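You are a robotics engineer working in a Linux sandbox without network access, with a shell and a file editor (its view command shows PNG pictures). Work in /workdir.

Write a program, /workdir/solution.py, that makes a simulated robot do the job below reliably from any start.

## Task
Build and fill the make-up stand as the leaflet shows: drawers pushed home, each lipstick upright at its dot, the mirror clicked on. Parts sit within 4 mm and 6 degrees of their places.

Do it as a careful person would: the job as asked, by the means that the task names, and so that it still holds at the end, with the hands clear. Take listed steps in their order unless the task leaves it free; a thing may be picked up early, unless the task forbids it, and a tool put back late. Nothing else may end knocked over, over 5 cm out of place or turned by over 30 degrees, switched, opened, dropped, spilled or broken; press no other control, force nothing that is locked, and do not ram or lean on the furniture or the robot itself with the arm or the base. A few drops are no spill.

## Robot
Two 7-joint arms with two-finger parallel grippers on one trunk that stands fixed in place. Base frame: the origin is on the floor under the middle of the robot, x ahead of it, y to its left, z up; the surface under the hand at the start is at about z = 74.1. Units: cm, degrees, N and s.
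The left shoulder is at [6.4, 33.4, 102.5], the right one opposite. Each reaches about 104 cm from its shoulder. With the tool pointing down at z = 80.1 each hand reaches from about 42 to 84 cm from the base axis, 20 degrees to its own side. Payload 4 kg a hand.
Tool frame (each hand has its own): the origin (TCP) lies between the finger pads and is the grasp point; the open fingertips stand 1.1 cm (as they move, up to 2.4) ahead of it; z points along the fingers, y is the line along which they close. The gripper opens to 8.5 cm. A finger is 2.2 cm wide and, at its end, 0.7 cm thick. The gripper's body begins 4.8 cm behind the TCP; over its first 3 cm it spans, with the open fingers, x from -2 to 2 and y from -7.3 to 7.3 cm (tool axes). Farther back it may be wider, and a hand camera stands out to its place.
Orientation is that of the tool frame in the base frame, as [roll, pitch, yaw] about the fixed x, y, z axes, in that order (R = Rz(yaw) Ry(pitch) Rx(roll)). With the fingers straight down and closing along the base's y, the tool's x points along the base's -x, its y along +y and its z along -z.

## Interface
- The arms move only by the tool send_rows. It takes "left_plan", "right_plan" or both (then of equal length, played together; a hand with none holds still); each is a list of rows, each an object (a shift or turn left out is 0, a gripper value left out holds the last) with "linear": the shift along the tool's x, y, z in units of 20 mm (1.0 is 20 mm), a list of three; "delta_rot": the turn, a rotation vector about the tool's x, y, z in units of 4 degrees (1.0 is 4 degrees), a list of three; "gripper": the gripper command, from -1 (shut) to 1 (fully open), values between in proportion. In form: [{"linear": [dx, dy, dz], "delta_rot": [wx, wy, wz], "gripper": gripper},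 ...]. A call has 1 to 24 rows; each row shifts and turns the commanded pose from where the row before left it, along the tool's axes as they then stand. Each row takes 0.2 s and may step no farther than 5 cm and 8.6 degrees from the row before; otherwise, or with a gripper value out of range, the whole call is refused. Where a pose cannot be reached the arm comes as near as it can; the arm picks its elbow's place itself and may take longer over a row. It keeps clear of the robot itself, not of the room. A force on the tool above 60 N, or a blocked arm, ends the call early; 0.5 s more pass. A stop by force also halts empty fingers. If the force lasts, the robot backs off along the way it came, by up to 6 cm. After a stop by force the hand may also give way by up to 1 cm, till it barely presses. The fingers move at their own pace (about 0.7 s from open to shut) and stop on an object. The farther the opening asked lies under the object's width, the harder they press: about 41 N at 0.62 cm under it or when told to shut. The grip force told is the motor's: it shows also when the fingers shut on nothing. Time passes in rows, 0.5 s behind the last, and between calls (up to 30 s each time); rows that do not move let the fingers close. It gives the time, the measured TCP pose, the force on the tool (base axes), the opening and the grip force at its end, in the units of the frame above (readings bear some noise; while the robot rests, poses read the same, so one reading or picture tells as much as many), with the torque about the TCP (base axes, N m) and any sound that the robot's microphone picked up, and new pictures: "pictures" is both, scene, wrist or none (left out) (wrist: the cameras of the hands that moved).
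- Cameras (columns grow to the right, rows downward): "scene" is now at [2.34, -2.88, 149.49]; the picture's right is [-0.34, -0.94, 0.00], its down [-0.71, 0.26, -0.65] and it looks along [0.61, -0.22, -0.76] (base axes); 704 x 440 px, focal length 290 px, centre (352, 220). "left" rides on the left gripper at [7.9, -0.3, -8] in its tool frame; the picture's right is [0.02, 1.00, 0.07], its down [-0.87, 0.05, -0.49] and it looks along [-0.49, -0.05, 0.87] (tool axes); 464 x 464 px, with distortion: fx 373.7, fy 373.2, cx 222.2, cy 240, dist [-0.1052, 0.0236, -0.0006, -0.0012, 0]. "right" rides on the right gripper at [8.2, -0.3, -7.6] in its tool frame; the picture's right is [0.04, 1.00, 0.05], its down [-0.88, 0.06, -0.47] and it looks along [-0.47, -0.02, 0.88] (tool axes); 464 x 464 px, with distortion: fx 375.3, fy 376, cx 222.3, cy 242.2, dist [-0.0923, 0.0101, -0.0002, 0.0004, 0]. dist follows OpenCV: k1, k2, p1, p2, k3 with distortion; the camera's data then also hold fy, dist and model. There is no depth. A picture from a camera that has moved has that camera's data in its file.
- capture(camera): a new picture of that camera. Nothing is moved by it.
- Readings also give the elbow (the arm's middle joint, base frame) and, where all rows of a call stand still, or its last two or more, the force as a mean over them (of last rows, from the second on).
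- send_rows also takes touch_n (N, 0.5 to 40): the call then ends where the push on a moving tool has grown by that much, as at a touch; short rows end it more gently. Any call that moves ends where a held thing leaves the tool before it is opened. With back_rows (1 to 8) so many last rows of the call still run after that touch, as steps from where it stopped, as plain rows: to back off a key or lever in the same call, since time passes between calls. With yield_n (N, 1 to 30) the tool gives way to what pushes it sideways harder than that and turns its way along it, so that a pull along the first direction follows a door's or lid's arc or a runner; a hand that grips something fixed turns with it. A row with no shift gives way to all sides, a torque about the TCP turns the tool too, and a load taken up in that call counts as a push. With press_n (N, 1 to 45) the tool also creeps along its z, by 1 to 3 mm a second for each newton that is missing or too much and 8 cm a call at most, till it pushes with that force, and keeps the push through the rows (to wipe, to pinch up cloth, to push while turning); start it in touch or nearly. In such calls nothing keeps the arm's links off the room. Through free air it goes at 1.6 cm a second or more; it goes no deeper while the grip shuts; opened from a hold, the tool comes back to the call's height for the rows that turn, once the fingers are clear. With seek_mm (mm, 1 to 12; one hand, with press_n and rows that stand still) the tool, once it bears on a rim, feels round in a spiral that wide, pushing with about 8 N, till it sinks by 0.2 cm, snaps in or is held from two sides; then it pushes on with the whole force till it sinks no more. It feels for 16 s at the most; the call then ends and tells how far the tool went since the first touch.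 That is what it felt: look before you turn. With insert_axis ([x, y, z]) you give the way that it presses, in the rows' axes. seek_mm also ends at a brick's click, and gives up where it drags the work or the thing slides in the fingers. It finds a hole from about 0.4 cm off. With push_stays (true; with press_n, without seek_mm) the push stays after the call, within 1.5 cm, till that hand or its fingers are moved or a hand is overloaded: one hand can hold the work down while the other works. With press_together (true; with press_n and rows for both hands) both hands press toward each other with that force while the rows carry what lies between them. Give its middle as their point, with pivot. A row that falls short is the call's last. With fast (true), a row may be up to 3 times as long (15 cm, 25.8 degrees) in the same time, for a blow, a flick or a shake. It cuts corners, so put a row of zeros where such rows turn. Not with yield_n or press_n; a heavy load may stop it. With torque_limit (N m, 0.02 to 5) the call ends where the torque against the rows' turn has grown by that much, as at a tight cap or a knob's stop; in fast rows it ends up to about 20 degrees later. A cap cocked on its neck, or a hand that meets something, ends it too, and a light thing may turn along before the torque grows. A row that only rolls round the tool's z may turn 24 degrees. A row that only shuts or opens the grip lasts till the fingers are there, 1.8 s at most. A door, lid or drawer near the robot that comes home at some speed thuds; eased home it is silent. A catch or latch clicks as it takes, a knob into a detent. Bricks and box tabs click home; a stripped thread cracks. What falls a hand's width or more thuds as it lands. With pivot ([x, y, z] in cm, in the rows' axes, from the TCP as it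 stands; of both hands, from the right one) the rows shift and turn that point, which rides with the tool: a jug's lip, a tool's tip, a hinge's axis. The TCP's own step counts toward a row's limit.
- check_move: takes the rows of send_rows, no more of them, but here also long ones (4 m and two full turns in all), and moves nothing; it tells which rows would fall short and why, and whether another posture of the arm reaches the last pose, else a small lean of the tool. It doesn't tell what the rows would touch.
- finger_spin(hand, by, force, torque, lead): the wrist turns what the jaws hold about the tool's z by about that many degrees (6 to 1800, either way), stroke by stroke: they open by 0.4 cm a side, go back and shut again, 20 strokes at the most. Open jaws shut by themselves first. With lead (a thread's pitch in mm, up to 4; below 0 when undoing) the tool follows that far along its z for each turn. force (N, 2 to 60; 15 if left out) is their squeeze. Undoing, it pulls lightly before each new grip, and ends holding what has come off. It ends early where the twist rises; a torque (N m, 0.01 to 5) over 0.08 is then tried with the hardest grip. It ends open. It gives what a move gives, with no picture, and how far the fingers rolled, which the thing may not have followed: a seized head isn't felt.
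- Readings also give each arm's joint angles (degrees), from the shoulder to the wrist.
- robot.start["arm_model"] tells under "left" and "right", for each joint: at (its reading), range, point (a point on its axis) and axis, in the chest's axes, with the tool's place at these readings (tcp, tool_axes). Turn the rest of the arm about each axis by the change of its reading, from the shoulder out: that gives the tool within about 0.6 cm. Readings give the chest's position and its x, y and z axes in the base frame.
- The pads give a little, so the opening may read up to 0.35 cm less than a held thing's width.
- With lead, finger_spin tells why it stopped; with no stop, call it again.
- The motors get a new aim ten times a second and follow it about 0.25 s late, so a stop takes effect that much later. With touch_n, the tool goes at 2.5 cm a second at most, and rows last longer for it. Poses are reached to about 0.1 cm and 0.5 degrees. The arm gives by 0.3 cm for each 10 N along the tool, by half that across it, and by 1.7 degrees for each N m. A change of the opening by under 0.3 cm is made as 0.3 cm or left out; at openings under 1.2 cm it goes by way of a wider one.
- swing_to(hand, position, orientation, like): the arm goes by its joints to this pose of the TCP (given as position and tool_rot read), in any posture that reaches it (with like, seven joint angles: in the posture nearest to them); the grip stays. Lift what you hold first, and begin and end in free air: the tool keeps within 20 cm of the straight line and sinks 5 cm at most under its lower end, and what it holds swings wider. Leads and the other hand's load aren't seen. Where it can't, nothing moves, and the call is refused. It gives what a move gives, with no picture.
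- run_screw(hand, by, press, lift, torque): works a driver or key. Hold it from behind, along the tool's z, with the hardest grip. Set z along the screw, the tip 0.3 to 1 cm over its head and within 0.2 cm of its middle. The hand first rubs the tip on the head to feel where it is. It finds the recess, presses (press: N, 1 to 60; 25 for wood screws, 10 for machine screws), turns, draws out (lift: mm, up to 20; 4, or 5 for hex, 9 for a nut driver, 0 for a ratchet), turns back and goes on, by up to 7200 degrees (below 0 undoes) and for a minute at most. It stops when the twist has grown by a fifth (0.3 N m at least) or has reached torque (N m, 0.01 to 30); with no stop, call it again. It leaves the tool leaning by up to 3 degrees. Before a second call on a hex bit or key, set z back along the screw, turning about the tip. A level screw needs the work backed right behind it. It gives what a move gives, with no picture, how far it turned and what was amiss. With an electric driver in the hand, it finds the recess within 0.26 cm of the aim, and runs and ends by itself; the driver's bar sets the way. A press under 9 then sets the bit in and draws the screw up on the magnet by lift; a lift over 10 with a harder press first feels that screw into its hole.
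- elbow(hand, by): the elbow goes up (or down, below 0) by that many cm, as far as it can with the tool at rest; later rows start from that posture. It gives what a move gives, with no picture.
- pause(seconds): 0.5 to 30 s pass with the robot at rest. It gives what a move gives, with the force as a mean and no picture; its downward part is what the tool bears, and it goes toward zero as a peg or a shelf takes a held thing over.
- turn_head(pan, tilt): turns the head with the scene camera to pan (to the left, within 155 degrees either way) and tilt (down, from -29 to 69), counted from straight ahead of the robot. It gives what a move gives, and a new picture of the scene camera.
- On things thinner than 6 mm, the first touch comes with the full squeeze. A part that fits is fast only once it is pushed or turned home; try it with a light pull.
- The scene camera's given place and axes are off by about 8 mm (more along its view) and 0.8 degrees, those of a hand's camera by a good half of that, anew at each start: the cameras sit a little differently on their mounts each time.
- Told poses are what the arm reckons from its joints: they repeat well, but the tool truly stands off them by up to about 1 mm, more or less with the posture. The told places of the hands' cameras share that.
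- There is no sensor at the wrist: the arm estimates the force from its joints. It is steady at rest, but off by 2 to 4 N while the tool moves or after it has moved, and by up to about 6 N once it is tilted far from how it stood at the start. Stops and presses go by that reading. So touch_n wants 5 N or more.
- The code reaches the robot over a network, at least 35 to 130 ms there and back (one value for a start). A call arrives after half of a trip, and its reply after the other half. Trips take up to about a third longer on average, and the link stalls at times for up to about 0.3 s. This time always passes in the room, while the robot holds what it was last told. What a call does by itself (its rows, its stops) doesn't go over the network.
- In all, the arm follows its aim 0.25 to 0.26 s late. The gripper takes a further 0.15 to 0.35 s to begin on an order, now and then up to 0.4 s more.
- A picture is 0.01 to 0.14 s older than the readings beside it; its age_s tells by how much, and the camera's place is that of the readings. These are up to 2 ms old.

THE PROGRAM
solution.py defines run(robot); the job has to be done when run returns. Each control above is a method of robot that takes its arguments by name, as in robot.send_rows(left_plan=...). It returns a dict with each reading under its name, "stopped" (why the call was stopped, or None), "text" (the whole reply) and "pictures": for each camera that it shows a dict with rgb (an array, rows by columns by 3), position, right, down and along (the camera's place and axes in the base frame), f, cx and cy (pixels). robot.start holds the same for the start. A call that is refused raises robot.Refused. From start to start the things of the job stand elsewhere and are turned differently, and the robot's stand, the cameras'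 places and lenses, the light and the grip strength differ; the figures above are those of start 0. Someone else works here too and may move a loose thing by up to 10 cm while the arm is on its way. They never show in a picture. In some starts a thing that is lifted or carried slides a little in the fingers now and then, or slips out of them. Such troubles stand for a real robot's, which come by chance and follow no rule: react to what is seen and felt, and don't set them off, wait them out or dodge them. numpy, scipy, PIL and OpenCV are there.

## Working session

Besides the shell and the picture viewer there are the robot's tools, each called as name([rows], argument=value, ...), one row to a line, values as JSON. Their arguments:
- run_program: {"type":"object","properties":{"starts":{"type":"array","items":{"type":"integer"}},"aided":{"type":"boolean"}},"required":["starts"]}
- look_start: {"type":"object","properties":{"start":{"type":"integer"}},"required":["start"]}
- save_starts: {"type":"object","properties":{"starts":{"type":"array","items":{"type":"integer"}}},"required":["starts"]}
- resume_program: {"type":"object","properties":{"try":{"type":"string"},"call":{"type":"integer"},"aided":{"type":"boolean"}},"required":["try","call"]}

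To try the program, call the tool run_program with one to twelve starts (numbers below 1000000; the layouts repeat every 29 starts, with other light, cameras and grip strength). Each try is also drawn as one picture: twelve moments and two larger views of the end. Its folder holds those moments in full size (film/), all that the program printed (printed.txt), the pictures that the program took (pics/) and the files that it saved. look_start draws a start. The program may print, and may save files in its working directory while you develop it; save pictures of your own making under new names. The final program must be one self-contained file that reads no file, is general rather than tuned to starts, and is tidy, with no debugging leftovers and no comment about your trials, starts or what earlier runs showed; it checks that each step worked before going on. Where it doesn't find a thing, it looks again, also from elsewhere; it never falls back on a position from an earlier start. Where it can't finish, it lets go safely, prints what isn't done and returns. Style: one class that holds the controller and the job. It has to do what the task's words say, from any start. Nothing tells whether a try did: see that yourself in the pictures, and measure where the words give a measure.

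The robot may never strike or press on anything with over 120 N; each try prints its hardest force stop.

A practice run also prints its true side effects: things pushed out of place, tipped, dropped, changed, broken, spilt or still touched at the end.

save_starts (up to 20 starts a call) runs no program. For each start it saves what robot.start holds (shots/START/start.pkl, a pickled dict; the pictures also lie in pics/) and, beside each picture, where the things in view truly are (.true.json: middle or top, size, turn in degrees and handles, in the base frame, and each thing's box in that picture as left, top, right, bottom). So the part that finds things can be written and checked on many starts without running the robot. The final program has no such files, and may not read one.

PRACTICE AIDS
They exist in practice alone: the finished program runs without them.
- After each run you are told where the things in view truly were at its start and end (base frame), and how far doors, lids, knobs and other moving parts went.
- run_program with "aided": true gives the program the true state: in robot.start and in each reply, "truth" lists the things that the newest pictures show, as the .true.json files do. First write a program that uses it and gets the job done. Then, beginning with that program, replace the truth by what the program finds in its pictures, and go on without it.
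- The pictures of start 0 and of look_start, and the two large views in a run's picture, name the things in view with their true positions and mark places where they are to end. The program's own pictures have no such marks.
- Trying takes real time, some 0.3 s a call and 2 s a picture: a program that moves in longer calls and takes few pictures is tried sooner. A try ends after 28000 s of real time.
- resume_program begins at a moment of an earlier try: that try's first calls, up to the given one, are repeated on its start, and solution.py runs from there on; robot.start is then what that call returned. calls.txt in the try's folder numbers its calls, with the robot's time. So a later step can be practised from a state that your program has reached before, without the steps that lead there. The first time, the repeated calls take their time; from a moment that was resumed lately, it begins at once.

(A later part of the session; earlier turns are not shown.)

run_program(starts=[2,5,6,7,8,10,13,26])

```text
start 2: the program ran to its end; ended at 905 s after 405 calls; force stops 0; side effects: mu deck is still touched; picture: runs/030_start2/film.png
truly, at the start (base frame, cm): make-up stand base middle [64.9, 18.9, 74.8], turned -78.0 degrees; upright panel middle [58.9, 63.1, 78.1], turned 136.0 degrees; upright panel middle [63.3, 59.7, 78.1], turned 135.0 degrees; upright panel middle [65.5, 58.9, 78.1], turned 136.0 degrees; white back panel middle [57.7, 65.2, 77.7], turned -135.0 degrees; pink drawer middle [45.2, 29.3, 76.8], turned -168.0 degrees; pink drawer middle [66.6, 42.2, 76.8], turned 101.0 degrees; top deck middle [85.3, -8.7, 75.9], turned -178.0 degrees; ruby lipstick middle [61.4, -8.5, 77.7], turned -128.0 degrees; rose lipstick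 middle [57.6, -25.6, 77.7], turned 74.0 degrees; coral lipstick middle [70.4, -21.4, 77.7], turned 24.0 degrees; plum lipstick middle [66.2, 3.3, 77.7], turned -41.0 degrees; cocoa lipstick middle [63.3, -15.7, 77.7], turned -98.0 degrees; onyx lipstick middle [65.4, -7.2, 77.7], turned -97.0 degrees; black powder brush middle [48.5, -0.1, 81.1], turned 77.0 degrees; teal shadow brush middle [49.3, -4.4, 80.3], turned -79.0 degrees
truly, at the end (base frame, cm): make-up stand base middle [62.2, 18.8, 74.8], turned -92.0 degrees; upright panel middle [62.6, 30.4, 78.3], turned 88.0 degrees; upright panel middle [62.3, 18.8, 78.3], turned 88.0 degrees; upright panel middle [61.9, 7.2, 78.3], turned 88.0 degrees; white back panel middle [68.6, 18.6, 77.9], turned -92.0 degrees; pink drawer middle [45.2, 29.3, 76.8], turned -168.0 degrees; pink drawer middle [66.6, 42.2, 76.8], turned 101.0 degrees; top deck middle [36.9, -43.3, 100.1], turned 0.0 degrees; ruby lipstick middle [61.4, -8.5, 77.7], turned -128.0 degrees; rose lipstick middle [57.6, -25.6, 77.7], turned 74.0 degrees; coral lipstick middle [70.4, -21.4, 77.7], turned 24.0 degrees; plum lipstick middle [66.2, 3.3, 77.7], turned -41.0 degrees; cocoa lipstick middle [63.3, -15.7, 77.7], turned -98.0 degrees; onyx lipstick middle [62.4, -5.2, 75.1], turned -133.0 degrees; black powder brush middle [48.5, -0.1, 81.1], turned 77.0 degrees; teal shadow brush middle [49.3, -4.4, 80.3], turned -79.0 degrees
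Mishap: stopped in row 4 (right hand): the held thing left the tool; the commanded pose is now the measured one.
Mishap: the deck does not go in.
Mishap: the deck does not go in.
Mishap: the deck does not go in.
Mishap: the right arm cannot get there.
Not done: deck, 14 more.
calls 405 real 1391

start 5: the program ran to its end; ended at 461 s after 281 calls; force stops 0; side effects: none; picture: runs/030_start5/film.png
truly, at the start (base frame, cm): make-up stand base middle [64.5, 7.7, 74.6], turned -163.0 degrees; upright panel middle [59.2, 48.0, 77.9], turned 64.0 degrees; upright panel middle [58.4, 44.0, 77.9], turned 64.0 degrees; upright panel middle [56.7, 40.6, 77.9], turned 64.0 degrees; white back panel middle [61.8, 51.0, 77.5], turned -26.0 degrees; pink drawer middle [50.2, 23.8, 76.6], turned -41.0 degrees; pink drawer middle [70.0, 32.8, 76.6], turned -52.0 degrees; top deck middle [93.9, -7.4, 75.7], turned -88.0 degrees; ruby lipstick middle [80.3, -30.5, 77.4], turned -38.0 degrees; rose lipstick middle [64.8, -2.4, 77.4], turned 43.0 degrees; coral lipstick middle [77.9, -24.2, 77.4], turned 69.0 degrees; plum lipstick middle [68.8, -12.1, 77.4], turned 77.0 degrees; cocoa lipstick middle [59.5, -11.4, 77.4], turned 161.0 degrees; onyx lipstick middle [66.7, -22.1, 77.4], turned 56.0 degrees; black powder brush middle [55.0, -19.7, 80.8], turned 14.0 degrees; teal shadow brush middle [61.7, -37.9, 80.0], turned -161.0 degrees
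truly, at the end (base frame, cm): make-up stand base middle [64.5, 7.7, 74.6], turned -163.0 degrees; upright panel middle [75.4, 11.0, 78.1], turned 17.0 degrees; upright panel middle [64.5, 7.6, 78.1], turned 17.0 degrees; upright panel middle [53.5, 4.4, 78.1], turned 17.0 degrees; white back panel middle [66.3, 1.7, 77.6], turned -163.0 degrees; pink drawer middle [50.2, 23.8, 76.6], turned -41.0 degrees; pink drawer middle [70.0, 32.8, 76.6], turned -52.0 degrees; top deck middle [93.9, -7.4, 75.7], turned -88.0 degrees; ruby lipstick middle [80.3, -30.5, 77.4], turned -38.0 degrees; rose lipstick middle [64.8, -2.4, 77.4], turned 43.0 degrees; coral lipstick middle [77.9, -24.2, 77.4], turned 69.0 degrees; plum lipstick middle [68.8, -12.1, 77.4], turned 77.0 degrees; cocoa lipstick middle [59.5, -11.4, 77.4], turned 161.0 degrees; onyx lipstick middle [66.7, -22.1, 77.4], turned 56.0 degrees; black powder brush middle [55.0, -19.7, 80.8], turned 14.0 degrees; teal shadow brush middle [61.7, -37.9, 80.0], turned -161.0 degrees
Mishap: no hand can bring the deck to its place.
Mishap: no hand can bring the deck to its place.
Mishap: no hand can bring the deck to its place.
Mishap: no hand can bring the deck to its place.
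Mishap: no hand can bring the deck to its place.
Not done: deck, 14 more.
calls 281 real 563

start 6: the program ran to its end; ended at 563 s after 360 calls; force stops 0; side effects: none; picture: runs/030_start6/film.png
truly, at the start (base frame, cm): make-up stand base middle [70.1, 14.7, 74.7], turned 104.0 degrees; upright panel middle [57.5, 60.6, 78.1], turned 100.0 degrees; upright panel middle [58.1, 56.7, 78.1], turned 100.0 degrees; upright panel middle [58.8, 52.8, 78.1], turned -80.0 degrees; white back panel middle [55.3, 65.7, 77.7], turned -172.0 degrees; pink drawer middle [48.6, 30.5, 76.7], turned -77.0 degrees; pink drawer middle [66.5, 38.1, 76.7], turned -56.0 degrees; top deck middle [88.4, -17.0, 75.8], turned 153.0 degrees; ruby lipstick middle [65.0, -27.3, 77.6], turned 71.0 degrees; rose lipstick middle [63.6, -17.6, 77.6], turned 42.0 degrees; coral lipstick middle [75.0, -1.9, 77.6], turned -17.0 degrees; plum lipstick middle [69.2, -4.6, 77.6], turned -105.0 degrees; cocoa lipstick middle [60.3, -0.4, 77.6], turned 167.0 degrees; onyx lipstick middle [65.0, -9.6, 77.6], turned -68.0 degrees; black powder brush middle [54.1, -3.5, 81.1], turned -117.0 degrees; teal shadow brush middle [55.3, -7.8, 80.3], turned -36.0 degrees
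truly, at the end (base frame, cm): make-up stand base middle [61.3, 11.8, 74.7], turned -166.0 degrees; upright panel middle [50.0, 8.8, 78.3], turned -165.0 degrees; upright panel middle [61.4, 11.8, 78.3], turned 14.0 degrees; upright panel middle [73.1, 14.6, 78.3], turned -166.0 degrees; white back panel middle [62.9, 5.5, 77.8], turned 14.0 degrees; pink drawer middle [48.6, 30.5, 76.7], turned -77.0 degrees; pink drawer middle [66.5, 38.1, 76.7], turned -56.0 degrees; top deck middle [61.4, 11.4, 83.4], turned -165.0 degrees; ruby lipstick middle [65.0, -27.3, 77.6], turned 71.0 degrees; rose lipstick middle [63.6, -17.6, 77.6], turned 42.0 degrees; coral lipstick middle [75.0, -1.9, 77.6], turned -17.0 degrees; plum lipstick middle [69.2, -4.6, 77.6], turned -105.0 degrees; cocoa lipstick middle [60.3, -0.4, 77.6], turned 167.0 degrees; onyx lipstick middle [65.0, -9.6, 77.6], turned -68.0 degrees; black powder brush middle [54.1, -3.5, 81.1], turned -117.0 degrees; teal shadow brush middle [55.3, -7.8, 80.3], turned -36.0 degrees
Mishap: the deck does not sit right.
Mishap: True is not in list.
Mishap: True is not in list.
Mishap: True is not in list.
Mishap: True is not in list.
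Not done: upright, 15 more.
calls 360 real 706

start 7: the program ran to its end; ended at 517 s after 324 calls; force stops 0; side effects: none; picture: runs/030_start7/film.png
truly, at the start (base frame, cm): make-up stand base middle [70.4, 16.1, 74.9], turned 101.0 degrees; upright panel middle [50.9, 52.9, 78.2], turned 118.0 degrees; upright panel middle [52.7, 49.5, 78.2], turned 118.0 degrees; upright panel middle [54.6, 46.1, 78.2], turned 118.0 degrees; white back panel middle [47.1, 57.9, 77.4], turned -157.0 degrees; pink drawer middle [50.5, 22.3, 76.9], turned 18.0 degrees; pink drawer middle [63.6, 35.5, 76.9], turned -74.0 degrees; top deck middle [77.4, -12.9, 76.1], turned 121.0 degrees; ruby lipstick middle [54.8, -13.7, 77.8], turned -156.0 degrees; rose lipstick middle [58.6, 0.7, 77.8], turned -40.0 degrees; coral lipstick middle [59.4, -4.6, 77.8], turned -16.0 degrees; plum lipstick middle [63.4, -16.4, 77.8], turned 56.0 degrees; cocoa lipstick middle [58.7, -22.4, 77.8], turned -151.0 degrees; onyx lipstick middle [56.0, -7.0, 77.8], turned 70.0 degrees; black powder brush middle [47.1, -3.3, 81.1], turned 165.0 degrees; teal shadow brush middle [52.3, -21.9, 80.4], turned -164.0 degrees
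truly, at the end (base frame, cm): make-up stand base middle [57.5, 10.9, 74.9], turned 111.0 degrees; upright panel middle [58.5, 7.3, 76.0], turned -19.0 degrees; upright panel middle [52.7, 49.5, 78.2], turned 118.0 degrees; upright panel middle [54.6, 46.1, 78.2], turned 118.0 degrees; white back panel middle [47.1, 57.9, 77.4], turned -157.0 degrees; pink drawer middle [68.6, 52.3, 76.9], turned 18.0 degrees; pink drawer middle [63.6, 35.5, 76.9], turned -74.0 degrees; top deck middle [77.4, -12.9, 76.1], turned 121.0 degrees; ruby lipstick middle [54.8, -13.7, 77.8], turned -156.0 degrees; rose lipstick middle [66.7, -25.3, 77.8], turned -55.0 degrees; coral lipstick middle [61.5, -10.6, 77.8], turned -31.0 degrees; plum lipstick middle [63.4, -16.4, 77.8], turned 56.0 degrees; cocoa lipstick middle [58.7, -22.4, 77.8], turned -151.0 degrees; onyx lipstick middle [56.0, -7.0, 77.8], turned 70.0 degrees; black powder brush middle [47.1, -3.3, 81.1], turned 165.0 degrees; teal shadow brush middle [52.3, -21.9, 80.4], turned -164.0 degrees
Mishap: the upright is not where it was.
Mishap: True is not in list.
Mishap: True is not in list.
Mishap: True is not in list.
Mishap: True is not in list.
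Not done: upright, 18 more.
calls 324 real 615

start 8: the program ran to its end; ended at 988 s after 571 calls; force stops 0; side effects: none; picture: runs/030_start8/film.png
truly, at the start (base frame, cm): make-up stand base middle [69.6, 9.0, 73.8], turned 169.0 degrees; upright panel middle [70.6, 49.7, 77.0], turned 127.0 degrees; upright panel middle [71.9, 47.7, 77.0], turned 129.0 degrees; upright panel middle [74.3, 44.7, 77.0], turned 129.0 degrees; white back panel middle [67.1, 53.6, 76.6], turned 39.0 degrees; pink drawer middle [58.0, 30.8, 75.8], turned -91.0 degrees; pink drawer middle [75.5, 29.4, 75.8], turned 99.0 degrees; top deck middle [79.9, -25.2, 74.9], turned 70.0 degrees; ruby lipstick middle [66.4, -10.1, 76.6], turned -128.0 degrees; rose lipstick middle [58.1, -45.1, 76.6], turned -158.0 degrees; coral lipstick middle [56.8, -25.8, 76.6], turned 105.0 degrees; plum lipstick middle [57.2, -31.3, 76.6], turned -93.0 degrees; cocoa lipstick middle [57.8, -8.1, 76.6], turned -133.0 degrees; onyx lipstick middle [73.2, -7.2, 76.6], turned 63.0 degrees; black powder brush middle [48.2, -7.8, 79.9], turned 155.0 degrees; teal shadow brush middle [48.4, -12.1, 79.1], turned 62.0 degrees
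truly, at the end (base frame, cm): make-up stand base middle [57.6, 2.9, 73.8], turned -176.0 degrees; upright panel middle [68.8, 3.7, 77.2], turned 4.0 degrees; upright panel middle [57.7, 2.8, 77.2], turned 4.0 degrees; upright panel middle [46.5, 2.0, 77.2], turned 4.0 degrees; pink drawer middle [52.0, 3.2, 77.1], turned -176.0 degrees; pink drawer middle [63.1, 4.0, 77.1], turned -176.0 degrees; top deck middle [57.7, 2.4, 81.7], turned -176.0 degrees; ruby lipstick middle [66.3, 3.4, 84.6], turned -123.0 degrees; rose lipstick middle [62.8, 3.1, 84.6], turned -124.0 degrees; coral lipstick middle [59.5, 2.8, 84.6], turned 125.0 degrees; plum lipstick middle [56.0, 2.5, 84.6], turned -118.0 degrees; cocoa lipstick middle [52.6, 2.3, 84.6], turned -143.0 degrees; onyx lipstick middle [49.1, 2.1, 84.6], turned 82.0 degrees; black powder brush middle [67.5, -1.4, 87.2], turned 159.0 degrees; teal shadow brush middle [52.8, -2.6, 86.5], turned 52.0 degrees; teal shadow brush middle [63.4, -1.7, 86.5], turned 34.0 degrees
The stand is built and filled.
calls 571 real 1133

start 10: the program ran to its end; ended at 783 s after 448 calls; force stops 1, the hardest at 60 N; side effects: none; picture: runs/030_start10/film.png
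truly, at the start (base frame, cm): make-up stand base middle [56.7, -22.3, 75.5], turned -174.0 degrees; upright panel middle [69.8, 20.1, 78.8], turned 79.0 degrees; upright panel middle [69.9, 15.9, 78.8], turned 77.0 degrees; upright panel middle [68.4, 10.7, 78.8], turned 79.0 degrees; white back panel middle [70.7, 23.9, 78.0], turned 169.0 degrees; pink drawer middle [50.5, -0.4, 77.5], turned -47.0 degrees; pink drawer middle [68.9, -4.3, 77.5], turned -85.0 degrees; top deck middle [77.1, -53.7, 76.6], turned 96.0 degrees; ruby lipstick middle [58.5, -54.7, 78.3], turned -99.0 degrees; rose lipstick middle [61.1, -37.3, 78.3], turned 75.0 degrees; coral lipstick middle [71.7, -34.2, 78.3], turned 169.0 degrees; plum lipstick middle [39.2, -67.9, 78.3], turned -66.0 degrees; cocoa lipstick middle [45.9, -63.7, 78.3], turned -172.0 degrees; onyx lipstick middle [59.5, -45.2, 78.3], turned -160.0 degrees; black powder brush middle [47.7, -36.5, 81.7], turned 42.0 degrees; teal shadow brush middle [42.4, -48.3, 80.9], turned -76.0 degrees
truly, at the end (base frame, cm): make-up stand base middle [56.7, -22.3, 75.5], turned -174.0 degrees; upright panel middle [67.7, -5.8, 78.1], turned -74.0 degrees; upright panel middle [72.9, -19.8, 75.2], turned -157.0 degrees; upright panel middle [47.9, -25.9, 81.9], turned 16.0 degrees; white back panel middle [57.5, -28.9, 78.5], turned -174.0 degrees; pink drawer middle [53.9, -21.9, 78.8], turned -174.0 degrees; pink drawer middle [69.9, -13.9, 78.7], turned -162.0 degrees; top deck middle [49.4, -2.7, 76.2], turned -148.0 degrees; ruby lipstick middle [58.5, -54.7, 78.3], turned -99.0 degrees; rose lipstick middle [61.1, -37.3, 78.3], turned 75.0 degrees; coral lipstick middle [71.7, -34.2, 78.3], turned 169.0 degrees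; plum lipstick middle [39.2, -67.9, 78.3], turned -66.0 degrees; cocoa lipstick middle [45.9, -63.7, 78.3], turned -172.0 degrees; onyx lipstick middle [59.5, -45.2, 78.3], turned -160.0 degrees; black powder brush middle [47.7, -36.5, 81.7], turned 42.0 degrees; teal shadow brush middle [42.4, -48.3, 80.9], turned -76.0 degrees
Mishap: the drawer is not in its place.
Mishap: the drawer is not in its place.
Mishap: the drawer is not in its place.
Mishap: the drawer is not in its place.
Mishap: the stand is not where it was.
Not done: drawer, 12 more.
calls 447 real 871

start 13: the program ran to its end; ended at 1275 s after 729 calls; force stops 0; side effects: none; picture: runs/030_start13/film.png
truly, at the start (base frame, cm): make-up stand base middle [70.0, -14.4, 74.9], turned -31.0 degrees; upright panel middle [78.5, 27.6, 78.2], turned 86.0 degrees; upright panel middle [78.2, 23.6, 78.2], turned 86.0 degrees; upright panel middle [77.9, 19.7, 78.2], turned 86.0 degrees; white back panel middle [78.7, 31.6, 77.8], turned -4.0 degrees; pink drawer middle [70.5, 7.3, 76.9], turned 179.0 degrees; pink drawer middle [87.3, 7.9, 76.9], turned 171.0 degrees; top deck middle [70.4, -54.2, 76.0], turned 2.0 degrees; ruby lipstick middle [64.2, -28.9, 77.8], turned 3.0 degrees; rose lipstick middle [43.9, -44.8, 77.8], turned 18.0 degrees; coral lipstick middle [67.9, -32.3, 77.8], turned 80.0 degrees; plum lipstick middle [62.7, -22.8, 77.8], turned -175.0 degrees; cocoa lipstick middle [57.2, -40.0, 77.8], turned 135.0 degrees; onyx lipstick middle [72.7, -28.7, 77.8], turned -123.0 degrees; black powder brush middle [53.1, -28.0, 81.2], turned 151.0 degrees; teal shadow brush middle [52.7, -32.4, 80.4], turned -104.0 degrees
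truly, at the end (base frame, cm): make-up stand base middle [61.6, 3.5, 74.9], turned -90.0 degrees; upright panel middle [61.7, -8.2, 78.4], turned 90.0 degrees; upright panel middle [61.7, 15.2, 78.4], turned -90.0 degrees; upright panel middle [61.7, 3.4, 78.4], turned 90.0 degrees; pink drawer middle [60.9, 9.3, 78.3], turned -90.0 degrees; pink drawer middle [60.9, -2.4, 78.3], turned -90.0 degrees; top deck middle [62.1, 3.4, 83.2], turned -90.0 degrees; ruby lipstick middle [61.8, 12.3, 86.2], turned 34.0 degrees; rose lipstick middle [61.8, 8.7, 86.2], turned 18.0 degrees; coral lipstick middle [61.8, 5.2, 86.2], turned 141.0 degrees; plum lipstick middle [61.9, 1.6, 86.2], turned -161.0 degrees; cocoa lipstick middle [61.8, -1.9, 86.2], turned 91.0 degrees; onyx lipstick middle [61.8, -5.5, 86.2], turned -108.0 degrees; black powder brush middle [66.9, 13.3, 88.9], turned 164.0 degrees; teal shadow brush middle [66.8, 8.9, 88.1], turned -13.0 degrees; teal shadow brush middle [66.8, -2.1, 88.1], turned 70.0 degrees
Mishap: the powder brush is nowhere to be seen.
The stand is built and filled.
calls 729 real 1429

start 26: the program ran to its end; ended at 1202 s after 710 calls; force stops 0; side effects: none; picture: runs/030_start26/film.png
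truly, at the start (base frame, cm): make-up stand base middle [64.1, 16.6, 74.2], turned -62.0 degrees; upright panel middle [57.7, 61.9, 77.4], turned 133.0 degrees; upright panel middle [57.5, 58.9, 77.4], turned 134.0 degrees; upright panel middle [62.8, 56.4, 77.4], turned 133.0 degrees; white back panel middle [55.1, 64.6, 77.0], turned 43.0 degrees; pink drawer middle [45.8, 38.6, 76.1], turned 22.0 degrees; pink drawer middle [62.3, 43.9, 76.1], turned -80.0 degrees; top deck middle [92.2, 5.1, 75.3], turned 171.0 degrees; ruby lipstick middle [71.9, -1.3, 76.9], turned -112.0 degrees; rose lipstick middle [73.5, 2.3, 76.9], turned 37.0 degrees; coral lipstick middle [59.0, -11.7, 76.9], turned -91.0 degrees; plum lipstick middle [80.8, -27.6, 76.9], turned 25.0 degrees; cocoa lipstick middle [72.4, -8.7, 76.9], turned 5.0 degrees; onyx lipstick middle [60.4, -4.0, 76.9], turned -180.0 degrees; black powder brush middle [49.1, 2.0, 80.2], turned 138.0 degrees; teal shadow brush middle [50.5, -1.9, 79.5], turned 24.0 degrees
truly, at the end (base frame, cm): make-up stand base middle [61.3, 19.6, 74.2], turned -91.0 degrees; upright panel middle [61.2, 8.5, 77.6], turned 89.0 degrees; upright panel middle [61.4, 19.6, 77.6], turned 89.0 degrees; upright panel middle [61.6, 30.6, 77.6], turned 89.0 degrees; white back panel middle [67.5, 19.5, 77.1], turned -91.0 degrees; pink drawer middle [60.7, 25.1, 77.4], turned -91.0 degrees; pink drawer middle [60.6, 14.0, 77.4], turned -91.0 degrees; top deck middle [61.8, 19.5, 82.0], turned -91.0 degrees; ruby lipstick middle [61.7, 27.9, 84.9], turned -159.0 degrees; rose lipstick middle [61.6, 24.6, 84.9], turned 20.0 degrees; coral lipstick middle [61.6, 21.3, 84.9], turned -77.0 degrees; plum lipstick middle [61.5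, 17.9, 84.9], turned 63.0 degrees; cocoa lipstick middle [61.5, 14.5, 84.9], turned 33.0 degrees; onyx lipstick middle [61.4, 11.1, 84.9], turned 166.0 degrees; black powder brush middle [66.5, 28.8, 87.4], turned 152.0 degrees; teal shadow brush middle [66.4, 24.7, 86.6], turned -37.0 degrees
Mishap: stopped in row 10 (left hand): the held thing left the tool; the commanded pose is now the measured one.
Mishap: no hand can bring the upright to its place.
The stand is built and filled.
calls 710 real 1336
```

```bash
cd /workdir && ls && wc -l src/*.py && for k in 5 6 7 8 10 13 26; do cp runs/030_start$k/world.pkl w/$k.pkl; done; ls w; cat mis.sh lg.sh
```

```text
ba.py
ba2.pkl
ba2.py
ba3.py
ba4.py
build.py
col.py
dev.py
dims.py
dry.py
e1.py
e2.py
extra.py
jt.py
lg.sh
lib0.py
mis.sh
mont.py
p0.py
pics
resume.txt
runs
s1.pkl
shots
solution.py
src
start0
sub.py
t1.py
t2.py
t_find.py
tape.py
tr.py
v
vt.py
w
   177 src/a_geo.py
   153 src/b_shape.py
   168 src/c_parts.py
   215 src/d_edge.py
   155 src/e_find.py
   201 src/f_move.py
   218 src/g_see.py
    54 src/h_hold.py
   121 src/i_plan.py
   197 src/j_put.py
   146 src/k_room.py
   276 src/m_job.py
    28 src/t_mot.py
    75 src/z_log.py
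  2184 total
0.pkl
1.pkl
10.pkl
12.pkl
13.pkl
14.pkl
2.pkl
20.pkl
21.pkl
24.pkl
25.pkl
26.pkl
3.pkl
4.pkl
5.pkl
6.pkl
7.pkl
8.pkl
9.pkl
dry0.txt
dry12.txt
dry14.txt
dry2.txt
dry20.txt
dry21.txt
dry24.txt
dry25.txt
dry3.txt
dry7.txt
dry9.txt
fail12.pkl
fail14.pkl
fail2.pkl
fail20.pkl
fail7.pkl
fail9.pkl
#!/bin/bash
# usage: mis.sh run [before] [after]
W=${W:-190} ./lg.sh $1 0 99999 | awk '!($2=="still" && $(NF-7)>.55)' | grep -v 'POINT' | grep -B${2:-3} -A${3:-3} 'MISHAP' | sed 's/work>advance>//; s/carry_out>//'
#!/bin/bash
# usage: lg.sh run from to [all]
f=$(ls /workdir/runs/$1*/log.txt | head -1)
awk -v a=$2 -v b=$3 '($1>=a && $1<=b) || /^[A-Z][a-zA-Z]*Error/' $f | if [ -z "$4" ]; then grep -v '   \. \|look_at\|s plan '; else cat; fi | cut -d' ' -f1,3- | cut -c1-${W:-170}
```

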